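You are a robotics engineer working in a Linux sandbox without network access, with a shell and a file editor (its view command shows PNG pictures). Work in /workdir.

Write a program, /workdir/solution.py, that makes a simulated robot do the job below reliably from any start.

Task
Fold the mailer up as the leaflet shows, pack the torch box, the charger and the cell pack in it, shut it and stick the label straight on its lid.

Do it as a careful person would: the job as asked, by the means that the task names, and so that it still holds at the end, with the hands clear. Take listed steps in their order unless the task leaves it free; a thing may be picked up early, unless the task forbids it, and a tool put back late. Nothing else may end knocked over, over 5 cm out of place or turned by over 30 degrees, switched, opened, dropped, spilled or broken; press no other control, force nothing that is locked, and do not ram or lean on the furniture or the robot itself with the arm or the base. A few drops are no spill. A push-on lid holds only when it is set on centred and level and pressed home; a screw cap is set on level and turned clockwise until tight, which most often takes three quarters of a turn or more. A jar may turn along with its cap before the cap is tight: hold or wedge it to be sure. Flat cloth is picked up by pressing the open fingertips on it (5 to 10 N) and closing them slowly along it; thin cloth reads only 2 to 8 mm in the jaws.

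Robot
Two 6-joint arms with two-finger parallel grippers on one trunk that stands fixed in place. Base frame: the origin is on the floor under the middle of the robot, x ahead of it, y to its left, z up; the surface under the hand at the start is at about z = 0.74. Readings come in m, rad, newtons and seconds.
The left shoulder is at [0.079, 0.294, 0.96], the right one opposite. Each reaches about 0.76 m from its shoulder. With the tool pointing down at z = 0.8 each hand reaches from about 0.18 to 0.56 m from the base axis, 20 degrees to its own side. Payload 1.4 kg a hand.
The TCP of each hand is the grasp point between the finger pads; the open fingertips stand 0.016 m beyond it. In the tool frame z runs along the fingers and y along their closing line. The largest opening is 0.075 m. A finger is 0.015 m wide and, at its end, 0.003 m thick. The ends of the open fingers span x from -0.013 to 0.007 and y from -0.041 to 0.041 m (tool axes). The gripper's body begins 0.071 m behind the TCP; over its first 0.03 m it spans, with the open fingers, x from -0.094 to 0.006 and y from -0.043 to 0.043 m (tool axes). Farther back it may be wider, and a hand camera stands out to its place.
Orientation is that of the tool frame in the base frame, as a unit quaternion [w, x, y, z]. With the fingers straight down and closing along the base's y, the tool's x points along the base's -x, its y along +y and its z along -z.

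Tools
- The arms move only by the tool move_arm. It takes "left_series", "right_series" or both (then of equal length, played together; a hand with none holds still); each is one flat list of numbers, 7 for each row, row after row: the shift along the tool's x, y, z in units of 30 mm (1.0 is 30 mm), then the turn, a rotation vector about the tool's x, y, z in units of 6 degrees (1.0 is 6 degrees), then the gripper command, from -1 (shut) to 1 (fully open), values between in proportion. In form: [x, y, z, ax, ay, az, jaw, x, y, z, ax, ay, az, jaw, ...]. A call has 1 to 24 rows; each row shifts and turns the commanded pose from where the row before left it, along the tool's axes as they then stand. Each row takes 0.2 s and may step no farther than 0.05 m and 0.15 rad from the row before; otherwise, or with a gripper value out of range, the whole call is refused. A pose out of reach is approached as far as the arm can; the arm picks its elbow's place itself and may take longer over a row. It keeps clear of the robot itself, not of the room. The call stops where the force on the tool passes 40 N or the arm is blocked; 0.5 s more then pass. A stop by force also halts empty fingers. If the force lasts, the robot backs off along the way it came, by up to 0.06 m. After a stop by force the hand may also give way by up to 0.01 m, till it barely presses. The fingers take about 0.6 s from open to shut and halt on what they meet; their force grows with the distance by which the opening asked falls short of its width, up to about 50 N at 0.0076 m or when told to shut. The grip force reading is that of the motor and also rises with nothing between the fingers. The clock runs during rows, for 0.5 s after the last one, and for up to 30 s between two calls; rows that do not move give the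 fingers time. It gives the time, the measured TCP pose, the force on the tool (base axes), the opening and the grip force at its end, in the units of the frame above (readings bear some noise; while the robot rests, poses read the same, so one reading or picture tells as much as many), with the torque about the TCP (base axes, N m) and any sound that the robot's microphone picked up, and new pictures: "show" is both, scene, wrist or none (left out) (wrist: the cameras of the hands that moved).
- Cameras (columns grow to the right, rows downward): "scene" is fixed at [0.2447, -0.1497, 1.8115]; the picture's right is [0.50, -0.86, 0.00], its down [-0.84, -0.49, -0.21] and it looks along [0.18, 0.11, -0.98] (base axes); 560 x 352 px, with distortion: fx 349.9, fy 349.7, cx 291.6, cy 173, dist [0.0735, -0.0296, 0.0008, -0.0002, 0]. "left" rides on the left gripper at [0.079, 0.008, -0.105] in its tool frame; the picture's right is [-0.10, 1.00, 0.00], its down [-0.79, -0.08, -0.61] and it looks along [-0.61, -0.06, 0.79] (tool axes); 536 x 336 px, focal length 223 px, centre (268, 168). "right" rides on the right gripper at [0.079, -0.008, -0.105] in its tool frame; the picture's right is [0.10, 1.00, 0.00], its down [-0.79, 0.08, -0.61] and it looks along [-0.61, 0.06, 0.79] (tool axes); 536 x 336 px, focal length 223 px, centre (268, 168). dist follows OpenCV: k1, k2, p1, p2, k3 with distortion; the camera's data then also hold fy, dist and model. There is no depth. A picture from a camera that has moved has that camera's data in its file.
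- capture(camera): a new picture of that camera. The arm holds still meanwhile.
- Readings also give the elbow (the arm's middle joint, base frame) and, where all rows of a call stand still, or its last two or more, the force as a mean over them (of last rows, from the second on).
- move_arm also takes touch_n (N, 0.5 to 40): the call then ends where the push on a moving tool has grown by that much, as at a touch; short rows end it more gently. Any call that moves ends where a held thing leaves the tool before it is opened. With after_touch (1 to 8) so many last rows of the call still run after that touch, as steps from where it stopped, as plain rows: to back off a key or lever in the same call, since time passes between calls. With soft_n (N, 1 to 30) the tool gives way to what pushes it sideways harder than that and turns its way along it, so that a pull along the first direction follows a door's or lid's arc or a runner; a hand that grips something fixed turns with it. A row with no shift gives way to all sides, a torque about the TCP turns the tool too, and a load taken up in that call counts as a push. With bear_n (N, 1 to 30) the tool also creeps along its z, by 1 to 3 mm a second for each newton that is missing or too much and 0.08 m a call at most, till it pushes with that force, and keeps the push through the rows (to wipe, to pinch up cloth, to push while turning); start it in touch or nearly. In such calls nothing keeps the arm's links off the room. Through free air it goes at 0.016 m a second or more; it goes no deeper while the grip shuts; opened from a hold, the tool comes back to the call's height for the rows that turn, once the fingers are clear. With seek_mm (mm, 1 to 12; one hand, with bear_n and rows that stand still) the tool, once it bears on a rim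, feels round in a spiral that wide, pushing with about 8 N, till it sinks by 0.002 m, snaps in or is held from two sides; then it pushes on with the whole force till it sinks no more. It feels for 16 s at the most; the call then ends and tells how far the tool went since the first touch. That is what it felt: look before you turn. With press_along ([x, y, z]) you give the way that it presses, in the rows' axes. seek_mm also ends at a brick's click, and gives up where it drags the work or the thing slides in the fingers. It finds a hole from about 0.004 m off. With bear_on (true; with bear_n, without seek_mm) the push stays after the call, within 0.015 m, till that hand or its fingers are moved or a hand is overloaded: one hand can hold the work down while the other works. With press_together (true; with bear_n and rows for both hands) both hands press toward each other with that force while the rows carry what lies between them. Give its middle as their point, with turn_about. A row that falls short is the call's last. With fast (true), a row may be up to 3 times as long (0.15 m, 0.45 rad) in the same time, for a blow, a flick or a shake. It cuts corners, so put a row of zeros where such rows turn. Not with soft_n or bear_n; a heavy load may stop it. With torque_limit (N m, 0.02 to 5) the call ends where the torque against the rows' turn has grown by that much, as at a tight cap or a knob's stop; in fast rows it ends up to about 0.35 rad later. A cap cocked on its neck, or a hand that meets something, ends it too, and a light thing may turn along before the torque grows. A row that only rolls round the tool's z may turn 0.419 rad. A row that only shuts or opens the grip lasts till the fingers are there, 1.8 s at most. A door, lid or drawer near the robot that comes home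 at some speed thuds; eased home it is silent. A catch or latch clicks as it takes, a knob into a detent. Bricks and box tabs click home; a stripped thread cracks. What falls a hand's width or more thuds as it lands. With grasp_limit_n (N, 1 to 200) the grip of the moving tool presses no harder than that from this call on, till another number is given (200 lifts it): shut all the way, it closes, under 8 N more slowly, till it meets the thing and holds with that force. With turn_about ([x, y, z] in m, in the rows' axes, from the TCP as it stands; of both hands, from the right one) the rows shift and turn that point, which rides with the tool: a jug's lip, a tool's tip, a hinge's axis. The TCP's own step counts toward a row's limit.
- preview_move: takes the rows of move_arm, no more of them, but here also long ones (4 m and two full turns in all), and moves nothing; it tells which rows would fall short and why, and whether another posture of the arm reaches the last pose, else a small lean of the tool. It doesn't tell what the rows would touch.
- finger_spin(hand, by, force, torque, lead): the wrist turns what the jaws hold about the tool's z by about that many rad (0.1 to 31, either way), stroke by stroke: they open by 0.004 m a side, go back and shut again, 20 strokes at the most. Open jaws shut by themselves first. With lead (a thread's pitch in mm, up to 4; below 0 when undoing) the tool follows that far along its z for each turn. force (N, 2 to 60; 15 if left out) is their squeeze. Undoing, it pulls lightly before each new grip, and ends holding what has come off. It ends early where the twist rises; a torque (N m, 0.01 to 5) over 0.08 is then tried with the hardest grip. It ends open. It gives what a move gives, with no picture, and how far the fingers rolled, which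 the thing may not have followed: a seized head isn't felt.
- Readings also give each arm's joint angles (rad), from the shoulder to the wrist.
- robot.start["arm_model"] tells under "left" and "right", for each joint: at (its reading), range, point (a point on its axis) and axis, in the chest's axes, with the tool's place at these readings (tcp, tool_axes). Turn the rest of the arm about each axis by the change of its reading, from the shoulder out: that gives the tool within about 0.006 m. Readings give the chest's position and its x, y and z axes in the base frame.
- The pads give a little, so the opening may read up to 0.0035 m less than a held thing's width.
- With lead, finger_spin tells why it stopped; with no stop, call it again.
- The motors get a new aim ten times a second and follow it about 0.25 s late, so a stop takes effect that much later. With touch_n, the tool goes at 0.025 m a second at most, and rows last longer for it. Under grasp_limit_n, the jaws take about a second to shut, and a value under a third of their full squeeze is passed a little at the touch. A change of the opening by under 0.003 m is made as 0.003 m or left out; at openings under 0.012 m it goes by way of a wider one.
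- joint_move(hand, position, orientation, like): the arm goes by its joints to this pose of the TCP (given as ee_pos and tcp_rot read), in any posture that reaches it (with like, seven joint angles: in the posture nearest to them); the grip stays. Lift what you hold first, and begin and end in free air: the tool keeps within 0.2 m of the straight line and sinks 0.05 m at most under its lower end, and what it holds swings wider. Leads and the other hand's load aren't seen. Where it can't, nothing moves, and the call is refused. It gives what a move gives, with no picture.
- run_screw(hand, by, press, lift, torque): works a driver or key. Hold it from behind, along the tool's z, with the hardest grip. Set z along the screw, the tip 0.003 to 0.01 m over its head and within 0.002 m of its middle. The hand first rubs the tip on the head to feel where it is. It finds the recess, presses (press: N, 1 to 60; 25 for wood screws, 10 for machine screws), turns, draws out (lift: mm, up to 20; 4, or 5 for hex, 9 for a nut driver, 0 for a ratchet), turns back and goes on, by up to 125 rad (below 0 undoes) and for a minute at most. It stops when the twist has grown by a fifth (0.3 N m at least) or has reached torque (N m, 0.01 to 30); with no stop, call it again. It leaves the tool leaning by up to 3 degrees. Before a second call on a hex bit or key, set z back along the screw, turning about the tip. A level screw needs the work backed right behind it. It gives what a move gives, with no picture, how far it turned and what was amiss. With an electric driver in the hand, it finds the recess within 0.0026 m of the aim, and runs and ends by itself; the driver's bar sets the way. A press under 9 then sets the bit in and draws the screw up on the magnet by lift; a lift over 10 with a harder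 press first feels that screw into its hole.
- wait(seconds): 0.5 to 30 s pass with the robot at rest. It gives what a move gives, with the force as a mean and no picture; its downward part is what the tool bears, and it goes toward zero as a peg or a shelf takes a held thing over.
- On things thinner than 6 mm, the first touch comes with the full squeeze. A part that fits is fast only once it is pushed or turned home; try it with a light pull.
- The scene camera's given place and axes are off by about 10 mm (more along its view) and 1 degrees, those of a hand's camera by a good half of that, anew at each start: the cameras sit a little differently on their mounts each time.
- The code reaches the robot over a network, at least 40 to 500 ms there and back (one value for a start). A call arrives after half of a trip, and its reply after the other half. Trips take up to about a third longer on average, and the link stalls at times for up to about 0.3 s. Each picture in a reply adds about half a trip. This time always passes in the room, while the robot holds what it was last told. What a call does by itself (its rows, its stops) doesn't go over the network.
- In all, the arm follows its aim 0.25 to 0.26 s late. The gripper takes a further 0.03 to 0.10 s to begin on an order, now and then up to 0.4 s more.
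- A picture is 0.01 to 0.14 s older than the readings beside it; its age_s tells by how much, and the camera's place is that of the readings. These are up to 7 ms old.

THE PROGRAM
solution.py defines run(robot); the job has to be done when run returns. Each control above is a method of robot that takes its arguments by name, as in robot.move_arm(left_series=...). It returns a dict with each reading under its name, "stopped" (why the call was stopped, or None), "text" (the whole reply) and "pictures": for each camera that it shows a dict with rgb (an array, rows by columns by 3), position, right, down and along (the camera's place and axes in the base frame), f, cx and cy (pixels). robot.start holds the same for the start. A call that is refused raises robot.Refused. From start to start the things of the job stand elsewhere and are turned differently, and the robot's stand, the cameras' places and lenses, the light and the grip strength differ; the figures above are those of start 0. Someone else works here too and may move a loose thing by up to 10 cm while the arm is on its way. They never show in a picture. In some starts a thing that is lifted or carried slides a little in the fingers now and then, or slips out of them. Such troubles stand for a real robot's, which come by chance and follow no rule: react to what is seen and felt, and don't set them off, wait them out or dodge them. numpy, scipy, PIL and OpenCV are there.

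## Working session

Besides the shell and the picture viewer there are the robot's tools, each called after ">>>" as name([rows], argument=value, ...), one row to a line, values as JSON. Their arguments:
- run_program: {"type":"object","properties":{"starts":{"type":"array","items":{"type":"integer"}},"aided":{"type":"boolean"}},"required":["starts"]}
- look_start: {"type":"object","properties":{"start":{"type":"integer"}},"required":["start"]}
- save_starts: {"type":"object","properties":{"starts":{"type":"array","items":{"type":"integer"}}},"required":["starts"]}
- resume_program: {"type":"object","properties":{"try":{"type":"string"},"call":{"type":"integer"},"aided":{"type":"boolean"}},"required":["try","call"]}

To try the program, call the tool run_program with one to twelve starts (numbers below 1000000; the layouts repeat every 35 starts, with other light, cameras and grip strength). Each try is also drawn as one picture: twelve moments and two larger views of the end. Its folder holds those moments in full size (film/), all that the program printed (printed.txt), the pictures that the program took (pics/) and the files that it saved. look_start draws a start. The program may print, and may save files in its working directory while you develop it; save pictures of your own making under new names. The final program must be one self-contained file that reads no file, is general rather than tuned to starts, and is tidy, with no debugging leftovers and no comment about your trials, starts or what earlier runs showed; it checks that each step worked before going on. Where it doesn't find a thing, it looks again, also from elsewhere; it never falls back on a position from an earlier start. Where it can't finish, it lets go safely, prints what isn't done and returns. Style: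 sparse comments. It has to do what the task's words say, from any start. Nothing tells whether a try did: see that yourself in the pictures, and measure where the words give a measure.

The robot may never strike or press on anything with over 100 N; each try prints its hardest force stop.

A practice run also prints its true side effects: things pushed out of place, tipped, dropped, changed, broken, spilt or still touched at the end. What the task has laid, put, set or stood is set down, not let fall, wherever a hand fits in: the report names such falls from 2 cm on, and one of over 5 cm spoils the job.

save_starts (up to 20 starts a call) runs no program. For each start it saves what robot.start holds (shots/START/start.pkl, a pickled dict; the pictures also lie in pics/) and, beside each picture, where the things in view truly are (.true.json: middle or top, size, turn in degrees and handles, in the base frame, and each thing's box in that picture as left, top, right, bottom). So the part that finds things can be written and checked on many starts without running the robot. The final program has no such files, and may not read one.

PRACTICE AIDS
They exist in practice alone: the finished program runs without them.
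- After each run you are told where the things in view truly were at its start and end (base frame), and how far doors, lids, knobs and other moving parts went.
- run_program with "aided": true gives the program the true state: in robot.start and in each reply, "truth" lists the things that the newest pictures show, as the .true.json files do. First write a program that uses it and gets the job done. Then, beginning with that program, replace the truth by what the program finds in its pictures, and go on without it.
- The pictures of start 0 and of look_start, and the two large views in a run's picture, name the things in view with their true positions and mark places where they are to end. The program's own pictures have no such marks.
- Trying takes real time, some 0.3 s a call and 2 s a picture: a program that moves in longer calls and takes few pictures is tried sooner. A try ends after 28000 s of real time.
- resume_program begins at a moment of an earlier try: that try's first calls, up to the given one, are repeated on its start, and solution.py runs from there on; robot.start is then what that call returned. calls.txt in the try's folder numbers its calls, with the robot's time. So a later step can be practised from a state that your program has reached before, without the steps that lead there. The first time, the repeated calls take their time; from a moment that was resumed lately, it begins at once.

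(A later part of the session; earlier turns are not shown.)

```bash
cd /workdir && cat see.py world.py
```

```text
SLOTS = [np.array(box(87.5, 93, 19, 45)) * [a, b] / 1000 for a in (-1, 1) for b in (-1, 1)]


def rim(spacing=0.007):
    """Points along the panels' edges: place, way out, panel, and whether they border a slot."""
    out = []
    loops = [(k, PANELS[name][3][:, :2], 1) for k, name in enumerate(NAMES)] + [(0, slot, -1) for slot in SLOTS]
    for k, loop, sign in loops:
        for a, b in zip(loop, np.roll(loop, -1, 0)):
            n, normal = int(norm(b - a) / spacing), unit([b[1] - a[1], a[0] - b[0], 0])
            normal *= sign * np.sign(normal[:2] @ (a - loop.mean(0)))
            out += [[*(a + (b - a) * (i + 0.5) / n), 0.0015, *normal, k, sign < 0] for i in range(n)]
    out = np.array(out)
    return out[:, :3], out[:, 3:6], out[:, 6].astype(int), out[:, 7] > 0


def lineage(name):
    return [name] + lineage(PANELS[name][0]) if name else []


RIM, RIM_OUT, RIM_PANEL, RIM_SLOT = rim()
CARRIES = np.array([[hinge in lineage(name) for hinge in NAMES] for name in NAMES])
WINDING = np.sign(np.cross(CORNERS, np.roll(CORNERS, -1, 1))[..., 2].sum(1))
HINGE_POINTS, HINGE_AXES = (np.array([panel[k] for panel in PANELS.values()]) for k in (1, 2))


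def turned(F, v):
    return np.einsum('nij,nj->ni', F[:, :3, :3], v)


def strike(G, rays, which=slice(None)):
    """The depth at which each ray meets each panel; G holds the panels' frames as the camera sees them."""
    G = G[which]
    V = CORNERS[which] @ G[:, :3, :3].transpose(0, 2, 1) + G[:, None, :3, 3]
    height = (V[:, 0] * G[:, :3, 2]).sum(1)
    sides = np.cross(V, np.roll(V, -1, 1)) * (np.sign(height) * WINDING[which])[:, None, None]
    inside = (np.float32(sides.reshape(-1, 3)) @ rays.T).reshape(len(G), 8, -1).min(1) >= 0
    return np.where(inside, np.float32(height[:, None]) / (np.float32(G[:, :3, 2]) @ rays.T + 1e-9), np.inf)


def colour_cast(picture):
    """log(red / blue) of grey things."""
    rgb = cv2.GaussianBlur(np.float32(picture['rgb']) + 1, (0, 0), 1.5)
    hue = np.log(rgb[..., 0] / rgb[..., 2])[rgb.mean(2) > 70]
    low = np.percentile(hue, 15)
    return np.median(hue[(hue > low - 0.1) & (hue < low + 0.17)])


def pose_of(picture):
    U, _, V = np.linalg.svd(np.c_[picture['right'], picture['down'], picture['along']])
    return frame(picture['position'], U @ V)


class Shot:
    """A picture whose camera stands at T; `arms` are balls that may hide things in it."""

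    def __init__(self, picture, T, cast, arms=()):
        self.T, self.rgb, self.cast, self.far = T, np.float32(picture['rgb']) + 1, cast, T[2, 3] > 1.4
        self.f, self.centre = vec(picture['f'], picture.get('fy', picture['f'])), vec(picture['cx'], picture['cy']) - 0.5
        self.dist = vec(*picture.get('dist', [0] * 5))
        self.soft = cv2.GaussianBlur(self.rgb, (0, 0), 0.8)
        self.light = self.rgb.mean(2)
        self.tan = self.rgb[..., 0] - self.rgb[..., 2] * np.float32(np.exp(cast))
        self.hue = np.log(self.soft[..., 0] / self.soft[..., 2]) - np.float32(cast)
        self.card = np.float32((self.hue > 0.22) & (self.hue < 0.8) & (self.light > 20))
        self.arms = np.zeros(self.light.shape, np.uint8)
        for ball in arms:
            c = apply(inv(T), ball[:3])
            if c[2] > 2.2 * ball[3] and norm(c[:2]) < 1.6 * c[2]:
                cv2.circle(self.arms, tuple(int(v) for v in self.pixel(c)), int(self.f[0] * (ball[3] + 0.003) / c[2]) + 1, 1, -1)
        dark = np.uint8(self.soft.mean(2) < 0.55 * np.percentile(self.light, 60)) * (self.card == 0)
        self.hidden = np.float32(cv2.morphologyEx(dark, cv2.MORPH_OPEN, np.ones((5, 5))) | self.arms) * (1 - self.card)

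    def pixel(self, c):
        x = c[..., :2] / np.maximum(c[..., 2:], 0.005)
        k1, k2, p1, p2, _ = self.dist
        r, a, b = np.minimum((x * x).sum(-1, keepdims=True), 2), x[..., :1], x[..., 1:]
        skew = np.concatenate([2 * p1 * a * b + p2 * (r + 2 * a * a), p1 * (r + 2 * b * b) + 2 * p2 * a * b], -1)
        return (x * (1 + k1 * r + k2 * r * r) + skew) * self.f + self.centre

    def project(self, X):
        return self.pixel(apply(inv(self.T), X))

    def rays(self, px):
        K = vec([self.f[0], 0, self.centre[0]], [0, self.f[1], self.centre[1]], [0, 0, 1])
        x = cv2.undistortPoints(np.reshape(px, (-1, 1, 2)).astype(float), K, self.dist)[:, 0]
        return np.float32(np.c_[x, np.ones(len(x))])

    def ground(self, px, z):
        """Where pixels meet the level z."""
        d = self.rays(px) @ self.T[:3, :3].T
        return self.T[:3, 3] + d * ((z - self.T[2, 3]) / np.minimum(d[:, 2:], -0.02))

    def sample(self, image, px, outside=np.nan):
        px = np.float32(px).reshape(len(px), -1, 2)
        return cv2.remap(np.float32(image), px, None, cv2.INTER_LINEAR, borderValue=outside)

    def grid(self, F):
        """Rays round the mailer: whether each shows card (1), something else (-1) or an arm (0), and how bright."""
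        size = np.array(self.light.shape[::-1])
        px = np.clip(self.project(np.vstack([apply(T, c) for T, c in zip(F, CORNERS)])), 0, size - 1)
        low, high = px.min(0), px.max(0)
        low, high = np.maximum(low - 0.3 * (high - low) - 10, 0), np.minimum(high + 0.3 * (high - low) + 10, size - 1)
        step = max(2, int(np.sqrt(np.prod(high - low) / 4500)))
        px = np.mgrid[int(low[0]):int(high[0]):step, int(low[1]):int(high[1]):step].reshape(2, -1)
        vote = cv2.blur(2 * self.card - 1 + self.hidden, (step, step))[px[1], px[0]]
        keep = (np.abs(vote) > 0.05) | (np.arange(len(vote)) == 0)
        return self.rays(px.T[keep]), vote[keep], np.log(cv2.blur(self.light, (step, step))[px[1], px[0]][keep])

    def edges(self, G):
        """The rim points in view: panel, place, pixel, normal in the picture, and whether no card lies behind."""
        P = G[RIM_PANEL]
        X, out, up = turned(P, RIM) + P[:, :3, 3], turned(P, RIM_OUT), P[:, :3, 2]
        facing = -(up * X).sum(1) / norm(X, axis=1)
        X = X + up * (0.0015 * np.sign(facing) * np.where((out * X).sum(1) < 0, 0.5, 1))[:, None]
        px, size = self.pixel(X), np.array(self.light.shape[::-1])
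        i = np.flatnonzero((np.abs(facing) > 0.12) & (X[:, 2] > 0.03) & (px > 4).all(1) & (px < size - 5).all(1))
        if not len(i):
            return i, X[i], px[i], px[i], i > 0
        X, out, up, px, panel = X[i], out[i], up[i], px[i], RIM_PANEL[i]
        along = self.pixel(X + 0.001 * np.cross(up, out)) - px
        normal = along[:, ::-1] * [1, -1] / norm(along, axis=1, keepdims=True)
        normal *= np.sign((normal * (self.pixel(X + 0.001 * out) - px)).sum(1, keepdims=True))
        inner, outer = (strike(G, self.rays(px + normal * s)) for s in (-2, 3))
        free = np.isinf(outer.min(0)) | RIM_SLOT[i]
        behind = G[outer.argmin(0)]
        apart = np.abs(((X - behind[:, :3, 3]) * behind[:, :3, 2]).sum(1) - 0.0015) > 0.008
        creased = np.abs((behind[:, :3, 2] * up).sum(1)) < 0.9
        keep = (inner.argmin(0) == panel) & np.isfinite(inner.min(0)) & (free | (apart | creased) & (outer.min(0) > X[:, 2] - 0.008))
        return panel[keep], X[keep], px[keep], normal[keep], free[keep]

    def seek(self, px, normal, free, span):
        """How far along its normal each edge lies in the picture, and how much to trust that."""
        s = np.arange(-span - 5, span + 5.1, 0.5)
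        line = px[:, None] + s[:, None] * normal[:, None]
        beside = normal[:, None, ::-1] * [1, -1]
        tan, light = (sum(self.sample(image, line + k * beside) for k in (-1, 0, 1)) / 3 for image in (self.tan, self.light))
        card, clear = self.sample(self.card, line, 0), 1 - self.sample(self.hidden, line, 1)

        def at(a, k):
            return a[:, 10 + k:a.shape[1] - 10 + k]
        outline = (at(tan, -3) - at(tan, 3)) / (0.38 * at(light, -6)) * at(card, -5) * at(clear, 6) * at(clear, 10)
        outline *= at(tan, 5) < 0.6 * at(tan, -5)
        shade = 2 * np.abs(np.log(at(light, -3) / at(light, 3))) * at(card, -6) * at(card, 8)
        strength = np.nan_to_num(np.where(free[:, None], outline, shade))
        peak = (strength[:, 1:-1] >= strength[:, :-2]) & (strength[:, 1:-1] >= strength[:, 2:])
        score = np.minimum(strength[:, 1:-1], 0.6) * peak * np.exp(-0.7 * (s[11:-11] / span) ** 2)
        j, n = score.argmax(1) + 1, np.arange(len(px))
        a, b, c = strength[n, j - 1], strength[n, j], strength[n, j + 1]
        trust = np.where(free, b > 0.4, 0.3 * (b > 0.22)) * (score.max(1) > 0)
        return s[j + 10] + 0.25 * (a - c) / np.minimum(a - 2 * b + c, -1e-6), trust


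class Fit:
    """Fits the mailer to pictures. Unknowns: its shift and turn, each hinge (rad), and each camera's twist."""
    SIZE = 3 + len(NAMES)

    def __init__(self, shots, M, angles, doubt):
        self.shots, self.M0, self.doubt = shots, M, doubt
        self.angles0 = np.array([angles.get(name, 0) for name in NAMES])
        self.x = np.zeros(len(doubt))
        self.grids = [shot.grid(frames(M, angles)) for shot in shots]

    def mailer(self, x=None):
        x = self.x if x is None else x
        return self.M0 @ flat(*x[:3], 0), dict(zip(NAMES, self.angles0 + deg(x[3:self.SIZE])))

    def views(self, x):
        F = frames(*self.mailer(x))
        return [inv(shot.T @ twist(t)) @ F for shot, t in zip(self.shots, x[self.SIZE:].reshape(-1, 6))]

    def likeness(self, depths):
        """Card is to be covered, and each panel evenly lit."""
        total = 0
        for depth, (_, vote, light) in zip(depths, self.grids):
            hit = np.isfinite(depth.min(0))
            on = hit & (vote > 0.7)
            panel, light = depth[:, on].argmin(0), light[on]
            mean = np.bincount(panel, light, len(NAMES)) / np.maximum(np.bincount(panel, None, len(NAMES)), 1)
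            total += vote[hit].sum() - 0.6 * np.minimum((light - mean[panel]) ** 2 / 0.09, 1).sum()
        return total

    def scan(self, k, scale):
        """Tries one unknown over its range."""
        moved = CARRIES[:, k - 3] if 3 <= k < self.SIZE else slice(None)
        depths = [strike(G, grid[0]) for G, grid in zip(self.views(self.x), self.grids)]
        best = (-np.inf, 0)
        for value in self.x[k] + np.linspace(-2.4, 2.4, 13) * scale * self.doubt[k]:
            x = np.where(np.arange(len(self.x)) == k, value, self.x)
            for depth, G, grid in zip(depths, self.views(x), self.grids):
                depth[moved] = strike(G, grid[0], moved)
            best = max(best, (self.likeness(depths) - 2 * (value / self.doubt[k]) ** 2, value))
        self.x[k] = best[1]

    def refine(self, span):
        """One Gauss-Newton round on the edges found within `span` pixels."""
        rows, offsets, trusts, self.support = [], [], [], []
        for n, (shot, G) in enumerate(zip(self.shots, self.views(self.x))):
            panel, X, px, normal, free = shot.edges(G)
            if not len(panel):
                continue
            offset, trust = shot.seek(px, normal, free, span)
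            slope = np.stack([((shot.pixel(X + 1e-4 * e) - px) * normal).sum(1) for e in np.eye(3)], 1) / 1e-4
            moment = np.cross(X, slope)
            M = inv(shot.T @ twist(self.x[self.SIZE + 6 * n:])) @ self.mailer()[0]
            axes = np.vstack([M[:3, 2], turned(G, HINGE_AXES)])
            points = np.vstack([M[:3, 3], turned(G, HINGE_POINTS) + G[:, :3, 3]])
            J = np.zeros((len(X), len(self.x)))
            J[:, :2] = slope @ M[:3, :2]
            J[:, 2:self.SIZE] = moment @ axes.T + slope @ np.cross(points, axes).T
            J[:, 3:self.SIZE] *= CARRIES[panel]
            J[:, self.SIZE + 6 * n:][:, :6] = -np.c_[slope, moment]
            rows.append(J), offsets.append(offset), trusts.append(trust)
            self.support.append(((trust == 1) & (np.abs(offset) < 1.5))[free & (shot.sample(shot.hidden, px + 4 * normal)[:, 0] < 0.1)])
        prior = np.diag(np.maximum(self.doubt, 1e-6) ** -2.)
        self.H, step = 0 * prior, np.zeros(len(self.x))
        if rows:
            J, offset, trust = np.vstack(rows), np.concatenate(offsets), np.concatenate(trusts)
            for width in np.geomspace(span / 2, max(0.5, span / 5), 6):
                weight = 0.25 * trust / (1 + ((offset - J @ step) / width) ** 2) ** 2 / width ** 2
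                self.H = J.T @ (J * weight[:, None])
                step = np.linalg.solve(self.H + prior, J.T @ (weight * offset) - prior @ self.x)
        self.x += step
        self.error = np.sqrt(np.diag(np.linalg.inv(self.H + prior)))

    def solve(self):
        coarse = np.r_[0.003, 0.003, 0.02, [0.08] * len(NAMES), ([0.1] * 3 + [0.03] * 3) * len(self.shots)]
        for scale in (1, 0.5, 0.25):
            for k in np.flatnonzero(self.doubt * scale > coarse / 2):
                self.scan(k, scale)
        for span in (12, 8, 5, 3, 3):
            self.refine(span)
        support = np.concatenate(self.support + [np.zeros(1)])
        self.found, self.quality = support.sum(), support.mean()
        return self


def slab(width, length, *heights):
    return [(a * width / 2000, b * length / 2000, z / 1000) for a in (-1, 1) for b in (-1, 1) for z in heights]


SHAPE = {'torch box': vec(*slab(40, 72, 0, 26)), 'cell pack': vec(*slab(36, 52, 0, 24)),
         'charger': vec(*slab(32, 80, 9), *slab(26, 78, 22)), 'label': vec(*slab(95, 95, 0))}
WAYS = np.c_[np.cos(np.arange(24) * np.pi / 12), np.sin(np.arange(24) * np.pi / 12)]


def colour_mask(shot, name):
    if name == 'torch box':
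        return (shot.hue < -0.25) & (shot.light > 25)
    if name == 'cell pack':
        blue = np.where((shot.hue > 0.45) & (shot.light > 25), shot.soft[..., 2] * np.exp(shot.cast / 2) / shot.soft[..., 1], 1)
        _, labels = cv2.connectedComponents(np.uint8(blue < (0.57 if shot.far else 0.68)))
        return np.isin(labels, labels[blue < 0.55]) & (labels > 0)
    light = np.where(shot.hidden > 0, np.median(shot.light[shot.hidden == 0]), shot.light)
    small = np.uint8(np.minimum(cv2.resize(light, None, fx=0.25, fy=0.25, interpolation=cv2.INTER_AREA), 255))
    ground = cv2.resize(cv2.medianBlur(small, 21 if shot.far else 45), light.shape[::-1])
    return (shot.light > (1.17 if name == 'charger' else 1.23) * ground) & (np.abs(shot.hue) < 0.2) & (shot.arms == 0)


def patches(mask, reach):
    """The pixels of each group of marks; single specks are left out."""
    _, labels, stats, _ = cv2.connectedComponentsWithStats(np.uint8(mask))
    mask = mask & (stats[labels, cv2.CC_STAT_AREA] > 3)
    _, labels, stats, _ = cv2.connectedComponentsWithStats(cv2.dilate(np.uint8(mask), np.ones((reach, reach))))
    return [np.argwhere((labels == k) & mask)[:, ::-1] for k in np.flatnonzero(stats[:, cv2.CC_STAT_AREA] > 50)[1:]]


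def sightings(shot, name, level, far_end):
    """Each patch that may be the thing, standing at `level`: its misfit (m) and place, best first."""
    shape, found, (rows, columns) = SHAPE[name], [], shot.light.shape
    top = shape[shape[:, 2] == shape[:, 2].max()]
    ahead = shot.ground(np.mgrid[1:rows:2, 1:columns:2][::-1].reshape(2, -1).T, level)[:, 0]
    beyond = cv2.resize(np.uint8(ahead > far_end).reshape(rows // 2, -1), (columns, rows)) * (name in ('charger', 'label'))
    for patch in patches(colour_mask(shot, name) & (beyond == 0), 2 if shot.far or name == 'label' else 5):
        px = np.float32(cv2.convexHull(np.int32(patch))[:, 0])
        (x, y), sides, _ = cv2.minAreaRect(np.float32(shot.ground(px, level + shape[:, 2].mean())[:, :2]))
        if not (0.6 < max(sides) / np.ptp(shape[:, 1]) < 2.2 and min(sides) > 0.5 * np.ptp(shape[:, 0]) and 0.15 < x < far_end and abs(y) < 0.66):
            continue
        extent = px @ WAYS.T
        ends = px[extent.argmax(0)]
        clear = shot.sample(shot.arms | beyond, ends + 3 * WAYS, 1)[:, 0] < 0.5
        if clear.sum() < 13:
            continue

        def misfit(p):
            off, lit = ((shot.project(apply(flat(*p[:3], level), s)) @ WAYS.T).max(0) + p[3] - extent.max(0) for s in (shape, top))
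            if name == 'charger':
                off = 0.15 * off + 0.85 * np.clip(0, lit, off)
            return np.r_[np.where(clear, off, np.minimum(off, 0)), 1.5 * (p[3] + 0.4)]
        best = min((least_squares(misfit, [x, y, yaw, 0], x_scale=[0.001, 0.001, 0.03, 1], loss='soft_l1', max_nfev=15)
                    for yaw in (0, 1, 2)), key=lambda o: o.cost)
        P = flat(*best.x[:3], level)
        found.append((np.sqrt(np.mean(best.fun ** 2)) * apply(inv(shot.T), P[:3, 3])[2] / shot.f[0], P))
    return sorted(found, key=lambda f: f[0])


SIZE = {'torch box': (0.04, 0.072, 0.026), 'charger': (0.032, 0.08, 0.022), 'cell pack': (0.036, 0.052, 0.024),
        'feeder': (0.12, 0.142, 0.078), 'leaflet': (0.4, 2, 0.3)}
ITEMS = ('torch box', 'charger', 'cell pack')


def aside(hand, z=0.95):
    return frame([0.31, 0.36 * SIDE[hand], z], DOWN)


class Room(Rig):
    """Knows where things are, and leads the arms round them."""

    def __init__(self, robot):
        super().__init__(robot)
        self.M, self.angle, self.things, self.level, self.wall = None, {}, {}, TABLE + 0.085, -0.5
        self.load, self.girth = {h: np.zeros((0, 4)) for h in HANDS}, {h: 0 for h in HANDS}

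    def arm(self, hand, T, jaw):
        return np.vstack([placed(T, self.load[hand]), body(hand, T, jaw)])

    def room(self, hand, poses, jaw):
        """For each pose, the least room between the arm and anything else."""
        balls = np.array([self.arm(hand, T, jaw) for T in poses])
        mate = OTHER[hand]
        gaps = [gap(balls, self.arm(mate, self.pose(mate), self.jaw[mate])), *((balls[..., 1:3] - balls[..., 3:]).min(1) - [self.wall, self.level]).T]
        if self.M is not None:
            gaps.append(card_gap(balls[:, :-3], self.M, self.angle).min(axis=(1, 2)))
        gaps += [block_gap(balls, P, SIZE[name]).min(-1) for name, P in self.things.items()]
        return np.min(gaps, axis=0)

    def route(self, hand, goal, jaw, margin):
        """By how much the best way to the goal misses the margin, and its poses."""
        start = self.cmd[hand]
        ends = self.room(hand, [start, goal], jaw)
        slack = min(0.004, self.reach(hand, goal), self.reach(hand, start))

        def lay(stops):
            q = [ik(hand, T)[0] for T in stops]
            path = []
            for a, b, T in zip(q, q[1:], stops[1:]):
                n = int(np.abs(b - a).max() / 0.09) + 1
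                path += [fk(hand, a + (b - a) * i / n) for i in range(1, n)] + [T]
            return path

        def shortfall(path):
            away = np.array([[spread(T, E) for T in path] for E in (start, goal)])
            need = np.minimum(margin, (ends[:, None] + 0.2 * away).min(0) - 0.003)
            return max(0, (need - self.room(hand, path, jaw)).max(), 3 * (slack - min(self.reach(hand, T) for T in path)))

        def steps_off(E, room):
            lifts = [vec(-x, y * SIDE[hand], z) for x in (0, 0.05) for y in (0, 0.08, 0.16) for z in (0, 0.05, 0.11)][1:]
            offers = [frame(d) @ E for d in lifts] + [E @ frame(-EZ * 0.07)]
            return [[]] + [[T] for T in offers if self.reach(hand, T) > 0.005 and self.room(hand, [T], jaw)[0] > min(margin, room + 0.008)]

        direct = lay([start, goal])
        best = (shortfall(direct), direct)
        if best[0] > 0:
            leave, come = steps_off(start, ends[0]), steps_off(goal, ends[1])
            between = [[], [aside(hand, 0.88)], [aside(hand, 0.96)]]
            ways = [[start, *a, *m, *b, goal] for a in leave for b in come for m in between]
            q = {id(T): ik(hand, T)[0] for way in leave + come + between + [[start, goal]] for T in way}
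            ways.sort(key=lambda way: sum(norm((q[id(a)] - q[id(b)]) * [2, 2, 2, 1, 1, 0.5]) for a, b in zip(way, way[1:])))
            for way in ways[1:10] + ways[10::max(1, len(ways) // 50)]:
                path = lay(way)
                best = min(best, (shortfall(path), path), key=lambda b: b[0])
                if best[0] == 0:
                    break
        return best

    def check_load(self, hand):
        if self.girth[hand] and self.width(hand) < self.girth[hand] - 0.012:
            raise Slipped

    def travel(self, hand, goal, jaw=None, exact=True):
        """Through free air to the goal; there the command is matched to the pose again."""
        jaw = self.jaw[hand] if jaw is None else jaw
        for margin in (0.025, 0.045, 0.07):
            miss, path = self.route(hand, goal, max(jaw, self.jaw[hand]), margin)
            if miss > 0.002: self.say('ROUTE', hand, miss)  #d
            self.go(hand, [(T, jaw) for T in path], step=0.04, turn=0.14, rest=1, tries=1)
            self.check_load(hand)
            if not self.stopped and spread(self.pose(hand), goal) < 0.04:
                break
            self.cmd[hand] = self.pose(hand)
        else:
            raise Stuck(f'the {hand} arm cannot get through')
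        if exact and spread(self.pose(hand), goal) > 0.002:
            self.cmd[hand] = self.pose(hand)
            self.go(hand, goal, step=0.01, rest=1)
```

```bash
cd /workdir && cat eyes.py hands.py
```

```text
CAMERAS = ('scene', 'left', 'right')
FLAW_MEAN = vec(*[0] * 9, 0.009, -0.011, 0, *[0] * 6)
FLAW_DOUBT = vec(*[0.03] * 6, *[0.003] * 3, *[0.008] * 3, *[0.007] * 3, *[0.012] * 3)
LABEL_OFFSET = 0.0235
PLAN_STEP = 0.004
PLAN = np.mgrid[0.05:1.0:PLAN_STEP, -0.7:0.75:PLAN_STEP].transpose(1, 2, 0)


def untwist(T):
    return np.r_[T[:3, 3], rotvec(T[:3, :3])]


class Eyes(Room):
    """Calibrates the arms and cameras on the flat blank, and finds things."""

    def __init__(self, robot):
        super().__init__(robot)
        self.cast = {c: colour_cast(self.picture(c)) for c in CAMERAS}
        self.mount = {h: inv(self.reading(h)) @ pose_of(self.picture(h)) for h in HANDS}
        self.tweak = {c: np.zeros(6) for c in CAMERAS}
        self.bare, self.foot, self.mirages, self.holder = np.zeros(PLAN.shape[:2], bool), 0.7, [], None

    def picture(self, camera):
        if camera not in self.pictures:
            self.pictures[camera] = self.robot.capture(camera=camera)['pictures'][camera]
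        return self.pictures[camera]

    def eye(self, camera, given):
        """Where a camera truly is."""
        if camera in HANDS:
            given = self.truly(camera, given @ inv(self.mount[camera])) @ self.mount[camera]
        return given @ twist(self.tweak[camera])

    def shot(self, camera):
        arms = []
        for h in HANDS:
            balls = body(h, self.pose(h), self.width(h))
            upper = [[*(shoulder(h) + s * (balls[-1, :3] - shoulder(h))), 0.045] for s in np.linspace(0, 1, 6)]
            arms += [*balls[:2 * len(FINGER_BALLS)]] if h == camera else [*balls, *upper]
        picture = self.picture(camera)
        return Shot(picture, self.eye(camera, pose_of(picture)), self.cast[camera], arms)

    def plan_view(self, shot, image, outside=0):
        """A picture laid out on the table's grid."""
        X = np.dstack([PLAN, np.full(PLAN.shape[:2], TABLE)])
        return shot.sample(image, np.where(apply(inv(shot.T), X)[..., 2:] > 0.02, shot.project(X), -9), outside)

    def find_blank(self):
        """Searches the whole table for the flat blank."""
        shot = self.shot('scene')
        votes = self.plan_view(shot, 2 * shot.card - 1 + shot.hidden)
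        offers = []
        for yaw in rad(np.arange(0, 360, 5)):
            mask = np.zeros((161, 161), np.float32)
            for outline in OUTLINES:
                cv2.fillConvexPoly(mask, np.int32(np.round(outline @ rot(EZ * yaw)[1::-1, :2].T / PLAN_STEP + 80)), 1)
            _, score, _, (j, i) = cv2.minMaxLoc(cv2.filter2D(votes, -1, mask, borderType=cv2.BORDER_CONSTANT))
            offers.append((score / mask.sum(), *PLAN[i, j], yaw))
        score, *place = max(offers)
        fit = Fit([shot], flat(*place), {}, np.r_[0.003, 0.003, 0.02, np.zeros(len(NAMES) + 6)]).solve()
        self.say('blank', score, fit.found, fit.quality)  #d
        if score < 0.3:
            raise Stuck('the flat mailer is not in view')
        self.M, self.angle = fit.mailer()

    def find_leaflet(self):
        shot = self.shot('scene')
        light = self.plan_view(shot, shot.light * (1 - shot.arms))
        level = np.median(light[(light > 0) & (np.abs(PLAN - [0.55, 0.1]) < [0.12, 0.5]).all(-1)])
        bright = np.uint8((light > 1.3 * level) & (np.abs(PLAN - [0.72, 0.08]) < [0.15, 0.45]).all(-1))
        bright = cv2.morphologyEx(cv2.morphologyEx(bright, cv2.MORPH_OPEN, np.ones((2, 2))), cv2.MORPH_CLOSE, np.ones((5, 5)))
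        n, labels, stats, _ = cv2.connectedComponentsWithStats(bright)
        boards = [k for k in range(1, n) if stats[k, cv2.CC_STAT_WIDTH] * PLAN_STEP > 0.25]
        if boards:
            board = labels == max(boards, key=lambda k: stats[k, cv2.CC_STAT_AREA])
            self.foot = np.percentile(PLAN[board.argmax(0)[board.any(0)], 0, 0], 25)
        self.things['leaflet'] = flat(self.foot + SIZE['leaflet'][0] / 2, 0, 0)

    def tour(self, hand, seed, count=12):
        """Poses that show the blank to a hand's camera and differ in all joints."""
        rng = np.random.default_rng(seed)
        corners, offers = apply(self.M, CORNERS.reshape(-1, 3)), []
        for _ in range(20000):
            place = rng.uniform([0.27, -0.15, 0.85], [0.52, 0.45, 0.98]) * [1, SIDE[hand], 1]
            T = frame(place, ori(-SIDE[hand] * rng.uniform(-40, 110), rng.uniform(-10, 55), rng.uniform(-60, 60)))
            eye = T @ self.mount[hand]
            c = apply(inv(eye), corners)
            if (eye[0, 3] > 0.22 and (np.abs(c[:, :2]) < c[:, 2:] * [1.1, 0.7]).all(1).mean() > 0.5
                    and self.reach(hand, T) > 0.035 and self.room(hand, [T], 0.075)[0] > 0.02):
                offers.append((ik(hand, T)[0] * [2, 2, 2, 1, 1, 0.7], T))
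                if len(offers) == 150:
                    break
        chosen = offers[:1]
        while len(chosen) < min(count, len(offers)):
            chosen.append(max(offers, key=lambda a: min(norm(a[0] - b[0]) for b in chosen)))
        q = chosen[0][0]
        while chosen:
            q, T = chosen.pop(int(np.argmin([norm(a[0] - q) for a in chosen])))
            yield T

    def sight(self, hand, T):
        """Measures where a hand's camera is, against the blank."""
        self.travel(hand, T, 0.075, exact=False)
        shot = self.shot(hand)
        fit = Fit([shot], self.M, {}, np.r_[np.zeros(Fit.SIZE), [0.02] * 3, [0.06] * 3]).solve()
        self.say('sight', fit.found, fit.quality, quiet=True)  #d
        if fit.quality < 0.68 or fit.found < 50:
            return []
        scatter = np.linalg.inv(fit.H[-6:, -6:] + 100 * np.eye(6)) + np.diag([0.0008 ** 2] * 3 + [0.003 ** 2] * 3)
        return [(hand, pose_of(self.picture(hand)), shot.T @ twist(fit.x[-6:]), np.linalg.cholesky(np.linalg.inv(scatter)).T)]

    def calibrate(self):
        views = []
        for seed in range(5):
            for hand in HANDS:
                if sum(view[0] == hand for view in views) < 9:
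                    for T in self.tour(hand, seed):
                        views += self.sight(hand, T)
                    self.stand_off(hand)
                    before = self.M
                    self.find_blank()
                    if spread(before, self.M) > 0.003:
                        views = []
                    else:
                        self.M = before
            if all(sum(view[0] == hand for view in views) >= 9 for hand in HANDS):
                break
        else:
            raise Stuck('the hand cameras do not see the blank well enough')

        def misfit(z):
            for hand, part in zip(HANDS, z[3:].reshape(2, 18)):
                flaws = FLAW_MEAN * np.where(np.arange(18) == 9, SIDE[hand], 1) + FLAW_DOUBT * part
                self.flaws[hand], self.tweak[hand] = flaws[:12], flaws[12:]
            D = self.M @ flat(*z[:3] * 0.03, 0) @ inv(self.M)
            return np.concatenate([W @ untwist(inv(D @ T) @ self.eye(hand, given)) for hand, given, T, W in views] + [z])
        z = least_squares(misfit, least_squares(misfit, np.zeros(39), max_nfev=3).x, loss='soft_l1', f_scale=2, ftol=1e-3).x
        residual = misfit(z)
        self.say('calibrated', len(views), residual[:-39].std(), *[deg(self.flaws[h][:6]) for h in HANDS])  #d
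        self.M = self.M @ flat(*z[:3] * 0.03, 0)
        self.cmd = {h: self.pose(h) for h in HANDS}
        self.tweak['scene'] = Fit([self.shot('scene')], self.M, {}, np.r_[np.zeros(Fit.SIZE), [0.01] * 3, [0.017] * 3]).solve().x[-6:]

    def note_table(self):
        """Adds what the scene picture shows of the bare table."""
        shot = self.shot('scene')
        light, hue = self.plan_view(shot, shot.soft.mean(2) * (1 - shot.arms)), self.plan_view(shot, shot.hue)
        level = np.median(light[(light > 0) & (np.abs(PLAN - [0.5, 0]) < [0.15, 0.45]).all(-1)])
        shade = np.log(np.maximum(light, 1) / level)
        even = cv2.morphologyEx(shade, cv2.MORPH_GRADIENT, np.ones((3, 3))) < 0.16
        self.bare |= even & (np.abs(shade) < 0.4) & (np.abs(hue) < 0.16) | (self.plan_view(shot, shot.card) > 0.5)

    def spot(self, name, cameras, within=1):
        """Where the pictures of this moment show a thing, if they do, within some way of where it was."""
        offers = []
        for camera in cameras:
            shot = self.shot(camera)
            for misfit, P in sightings(shot, *(('label', TABLE + 0.075) if name == 'feeder' else (name, TABLE)), self.foot - 0.006):
                if name == 'feeder':
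                    P = flat(*P[:2, 3], (heading(P) + np.pi / 4) % (np.pi / 2) - 0.75 * np.pi) @ frame(EY * LABEL_OFFSET)
                if name != 'feeder' and block_gap(vec([*P[:2, 3], TABLE + 0.01, 0]), self.things['feeder'], SIZE['feeder'])[0] < 0:
                    continue
                away = norm(P[:2, 3] - self.things[name][:2, 3]) if name in self.things else 0.05
                doubts = sum(k == name and norm(P[:2, 3] - p) < 0.04 for k, p in self.mirages)
                if away < within and misfit < np.interp(away, [0.02, 0.04, 0.14, 0.2], [0.0045, 0.0028, 0.0028, 0.002]):
                    offers.append((misfit + 0.01 * min(away, 0.3) + 0.002 * norm(shot.T[:3, 3] - P[:3, 3]) + 0.002 * doubts, P))
        return min(offers, key=lambda o: o[0])[1] if offers else None

    def stand_off(self, hand):
        if hand != self.holder and not len(self.load[hand]) and spread(self.cmd[hand], aside(hand)) > 0.01:
            self.travel(hand, aside(hand), exact=False)

    def find(self, name):
        """Looks for a thing, from other places too if need be."""
        side = 1 if name in ('torch box', 'charger') else -1
        if name in self.things:
            side = np.sign(self.things[name][1, 3])
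        views = [(y, turn) for way in (side, -side) for y, turn in way * vec([0.36, 0], [0.12, 30], [0.4, -40], [0.02, -20])]
        for k, (y, turn) in enumerate([(0, 0)] + views):
            hand = 'left' if y > 0 else 'right'
            if y and hand != self.holder and not len(self.load[hand]):
                if abs(y) < 0.2:
                    self.stand_off(OTHER[hand])
                self.travel(hand, frame([0.33, y, 0.96], ori(turn, 10)), 0.075, exact=False)
            P = self.spot(name, ('scene', hand) if y else CAMERAS, 0.15 if k < 2 else 1)
            if P is not None:
                self.say('found', name, P, self.off(name, P))  #d
                self.things[name] = P
                self.wall = min(self.wall, P[1, 3] - 0.11)
                return P
            self.record('miss', CAMERAS, name=name)  #d
        raise Stuck(f'the {name} is nowhere to be seen')

    def survey(self):
        for hand in HANDS:
            self.stand_off(hand)
        self.find_blank()
        self.find_leaflet()
        if not self.recall():  #d
            self.calibrate()  #D
        gauge(self)  #d
        self.find_leaflet()
        self.note_table()
        self.travel('left', frame([0.22, 0.54, 0.98], ori(50)), exact=False)
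        self.travel('right', frame([0.33, -0.05, 0.96], ori(30)), exact=False)
        self.note_table()
        self.record('survey', CAMERAS)  #d
        for name in ('feeder',) + ITEMS:
            self.find(name)
        self.level = TABLE + 0.005

    def look(self, cameras=CAMERAS, shift=6, **expected):
        """Fits the mailer to new pictures. It may have shifted by some mm; for hinges, give (angle, doubt) in degrees."""
        shots = [self.shot(camera) for camera in cameras]
        self.angle.update({name: angle for name, (angle, _) in expected.items()})
        hinges = [rad(expected[name][1] if name in expected else 3 * (abs(self.angle[name]) > 3)) for name in NAMES]
        eyes = [[0.0005] * 3 + [0.001] * 3 if shot.far else [0.0015] * 3 + [0.006] * 3 for shot in shots]
        self.record('look', cameras, shift=shift, expected=expected)  #d
        fit = Fit(shots, self.M, self.angle, np.r_[vec(1, 1, 7) * shift / 1000, hinges, np.ravel(eyes)]).solve()
        self.M, self.angle = fit.mailer()
        self.judge(fit)  #d
        return fit


FLIP_U, FLIP_Y = np.diag([-1., 1, 1]), np.diag([1., -1, 1])
NOTHING = np.zeros((0, 4))


def raised(T, height):
    return frame(EZ * height) @ T


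def grasps(leans, sides=(0,), backs=(90, -90)):
    """The tool's frames on an item that it takes."""
    turns = [ori(back, lean, side) for side in sides for lean in leans for back in backs]
    return [frame(vec(0, 0, 0.005) - R @ TIP + R[:, 0] * [1, 1, 0] * 0.004, R) for R in turns]


def span(name, G):
    return SIZE[name][int(abs(G[1, 1]) > 0.7)]


class Hands(Eyes):
    """Moves that are told in the mailer's frame, and the handling of the items."""

    def pushing(self, hand, T, force, point=TIP):
        """The command that pushes from T with `force`, or with as much of it as is within reach."""
        for share in (1, 0.9, 0.8, 0.7, 0.6, 0.4):
            command = forcing(hand, T, share * force, point)
            if self.reach(hand, command) > 0.002:
                break
        return command

    def at(self, hand, u, v, z, turn, finger=0, push=(0, 0, 0), point=None):
        """Command for a fingertip at (u, v, z) mm that pushes with `push`; given for the left hand, mirrored for the right."""
        p, R, tip, push = vec(u, v, z) / 1000, ori(*turn), TIP + EY * finger / 1000, vec(*push)
        if hand == 'right':
            p, R, tip, push = FLIP_U @ p, FLIP_U @ R @ FLIP_Y, FLIP_Y @ tip, FLIP_U @ push
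        T = self.M @ frame(p - R @ tip, R)
        return self.pushing(hand, T, self.M[:3, :3] @ push, tip if point is None else point) if push.any() else T

    def tip(self, hand, finger=0):
        return apply(inv(self.M) @ self.pose(hand), TIP + EY * finger / 1000 * SIDE[hand]) * 1000 * [SIDE[hand], 1, 1]

    def settle(self, hand, T, tries=2):
        """Corrects the command until the measured pose is T."""
        for _ in range(tries):
            if spread(self.pose(hand), T) > 0.0025:
                self.go(hand, self.cmd[hand] @ inv(self.pose(hand)) @ T, step=0.01)

    def fits(self, hand, poses, jaw, skip=None):
        """The least margin of some poses, to the arm's reach and to the things on the table."""
        reach = min(self.reach(hand, T) for T in poses)
        if reach < 0:
            return reach
        balls = np.vstack([body(hand, T, jaw) for T in poses])
        gaps = [block_gap(balls, P, SIZE[name]).min() for name, P in self.things.items() if name != skip]
        return min(reach, (balls[:, 1] - balls[:, 3]).min() - self.wall, *gaps)

    def best_grasp(self, name, places, offers, hands=HANDS):
        """The margin, hand and grasp that suit an item at all these places."""
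        best = (-9, None, None)
        for k, G in enumerate(offers):
            for hand in hands:
                margin = min(self.fits(hand, [raised(P @ G, h) for P in places for h in (0, 0.04)], span(name, G) + 0.025, name), 0.025)
                margin *= 1 - 0.006 * k - max(0, -places[0][1, 3] * SIDE[hand])
                best = max(best, (margin, hand, G), key=lambda b: b[0])
        return best

    def still_there(self, hand, name):
        """Looks at a thing from close by; true if it lies about where it was seen."""
        before = self.things[name]
        self.record('hover', [hand], name=name)  #d
        P = self.spot(name, [hand], 0.14)
        P = self.spot(name, ['scene'], 0.14) if P is None else P
        if P is None:
            self.mirages.append((name, before[:2, 3]))
            self.stand_off(hand)
            self.find(name)
            return False
        self.things[name] = P if P[:3, 0] @ before[:3, 0] > 0 else P @ flat(0, 0, np.pi, 0)
        self.say('hover', name, P, self.off(name, P))  #d
        return spread(self.things[name], before) < 0.04

    def hover(self, hand, name, T, jaw):
        self.travel(hand, raised(T @ frame(-EZ * 0.05), 0.02), jaw)
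        return self.still_there(hand, name)

    def pick(self, hand, name, G):
        """Takes an item; gives the tool's frame on it, or None."""
        size = SIZE[name]
        if not self.hover(hand, name, self.things[name] @ G, span(name, G) + 0.028):
            return None
        P = self.things[name]
        self.go(hand, raised(P @ G, 0.03), step=0.015, rest=1)
        again = self.spot(name, [hand], 0.14)
        self.record('hover', [hand], name=name)  #d
        if again is not None and norm(again[:2, 3] - P[:2, 3]) > 0.008:
            self.things[name] = again
            return None
        self.settle(hand, raised(P @ G, 0.03), 1)
        self.go(hand, raised(self.cmd[hand], -0.029), step=0.008, rest=1)
        self.go(hand, (self.cmd[hand], 0), rest=6, grasp_limit_n=12)
        self.say('pick', name, apply(inv(P) @ self.pose(hand), TIP) * 1000, self.width(hand))  #d
        if not self.holds(hand, span(name, G)):
            self.go(hand, [(self.cmd[hand], 0.075)] * 3 + [raised(self.cmd[hand], 0.06)])
            return None
        held = inv(P) @ self.pose(hand)
        tip, across = apply(held, TIP), np.round(G[:3, 1])
        held = frame(-across * (tip @ across)) @ about(tip, np.cross(held[:3, 1], across)) @ held
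        del self.things[name]
        self.girth[hand] = span(name, G)
        self.load[hand] = placed(inv(held), vec(*[[0, y * (size[1] - size[0]) / 2, size[2] / 2, size[0] / 2] for y in (-1, 0, 1)]))
        return held

    def holds(self, hand, width, give=0.008):
        return -give < self.width(hand) - width < 0.004

    def release(self, hand, name, P, rise):
        self.check_load(hand)
        self.go(hand, (self.cmd[hand], self.girth[hand] + 0.01), rest=3)
        self.load[hand], self.girth[hand], self.things[name] = NOTHING, 0, P
        self.go(hand, raised(self.cmd[hand], rise), step=0.02)

    def lift(self, hand):
        self.go(hand, raised(self.cmd[hand], 0.035), step=0.015)
        self.check_load(hand)

    def lose(self, hand, name):
        """An item has slipped out; it lies somewhere under the hand."""
        T = self.pose(hand)
        self.say('SLIPPED', name, hand, self.true_place(name))  #d
        self.record('slipped', CAMERAS, name=name)  #d
        self.load[hand], self.girth[hand], self.things[name] = NOTHING, 0, flat(*T[:2, 3], heading(T) + np.pi / 2)
        self.go(hand, (raised(T, 0.04), 0.04), step=0.02)

    def drag(self, name):
        """Draws an item that is out of reach toward the robot with a fingertip."""
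        P = self.things[name]
        hand = 'left' if P[1, 3] > 0 else 'right'
        inward = unit((shoulder(hand) - P[:3, 3]) * [1, 1, 0])
        offers = [ori(deg(np.arctan2(-inward[1], -inward[0])), lean) for lean in (20, 30, 40, 50, 60)]

        def on(R, way=0, z=0):
            return frame(self.things[name][:3, 3] + inward * (way + 0.005) + EZ * (SIZE[name][2] + z) - R @ TIP, R)
        R = max(offers, key=lambda R: min(self.fits(hand, [on(R), on(R, 0, 0.04)], 0, name), 0.025))
        way = np.clip(norm((shoulder(hand) - P[:3, 3])[:2]) - 0.44, 0.05, 0.15)
        if self.hover(hand, name, on(R), 0.06):
            self.go(hand, [(on(R, 0, 0.03), 0), on(R, 0, 0.012)], step=0.012)
            self.go(hand, [on(R)] + [forcing(hand, on(R, s), -EZ * 4 + inward * 2 * (s > 0), TIP) for s in (0, way)], step=0.008)
            self.go(hand, raised(self.pose(hand), 0.06), step=0.015)
            self.things[name] = frame(inward * way) @ self.things[name]

    def parking(self, name, keep_out):
        """The nearest free place from which an item can be packed; None if it lies at such a place."""
        P, size = self.things[name], vec(*SIZE[name])
        bare = self.bare.copy()
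        for item in ITEMS:
            if item in self.things:
                bare |= block_gap(np.dstack([PLAN, np.full(PLAN.shape, [TABLE, 0.02])]), self.things[item], SIZE[item]) < 0
        bare = cv2.morphologyEx(np.uint8(bare), cv2.MORPH_CLOSE, np.ones((3, 3)))
        space = cv2.distanceTransform(bare, cv2.DIST_L2, 3) * PLAN_STEP
        offers = [(0, P)]
        for x, y in PLAN[::4, ::4][space[::4, ::4] > 0.055]:
            if max(self.foot - 0.46, 0.27) < x < 0.56 and self.wall + 0.1 < y < 0.62 and y * P[1, 3] > 0:
                away = np.arctan2(y - 0.3 * np.sign(y), x - 0.06) - np.pi / 2
                offers += [(0.05 + norm([x, y] - P[:2, 3]) + 0.05 * abs(turn), flat(x, y, away + turn)) for turn in (0, -0.6, 0.6)]
        others = np.vstack([keep_out] + [placed(Q, vec(*[[0, y, 0.02, 0.035] for y in (-0.025, 0.025)]))
                                         for item, Q in self.things.items() if item in ITEMS and item != name])
        best = (-1, P)
        for _, Q in sorted(offers, key=lambda o: o[0]):
            near = others[norm(others[:, :2] - Q[:2, 3], axis=1) < 0.15]
            margin = min([*block_gap(near, Q, size), 0.02])
            if margin > best[0]:
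                margin = min(margin, self.best_grasp(name, [Q], grasps([35, 30]), ['left' if Q[1, 3] > 0 else 'right'])[0])
                best = max(best, (margin + 0.011 * (Q is P), Q), key=lambda b: b[0])
            if best[0] > 0.0175:
                break
        self.say('parking', name, best[0], best[1])  #d
        return None if best[1] is P else best[1]

    def park(self, name, keep_out):
        """Sets an item where it is out of the way and well to take."""
        for _ in range(8):
            Q = self.parking(name, keep_out)
            if Q is None:
                return
            P, offers = self.things[name], grasps((20, 35, 5, -10, 50), (0, 10, -10), (90, -90, 0, 180)[:4 if SIZE[name][1] < 0.06 else 2])
            margin, hand, G, Q = max(((*self.best_grasp(name, [P, end], offers), end) for end in (Q, Q @ flat(0, 0, np.pi, 0))), key=lambda b: b[0])
            self.say('grasp', hand, margin)  #d
            if margin < 0.004 and norm((P[:3, 3] - shoulder('left' if P[1, 3] > 0 else 'right'))[:2]) > 0.48:
                self.drag(name)
            else:
                held = self.pick(hand, name, G)
                if held is not None:
                    try:
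                        self.lift(hand)
                        self.travel(hand, raised(Q @ held, 0.035))
                        self.go(hand, raised(Q @ held, -0.002), step=0.007, rest=1)
                        self.release(hand, name, Q, 0.05)
                    except Slipped:
                        self.lose(hand, name)
            self.stand_off(hand)
            self.find(name)
        raise Stuck(f'the {name} could not be set aside')
```

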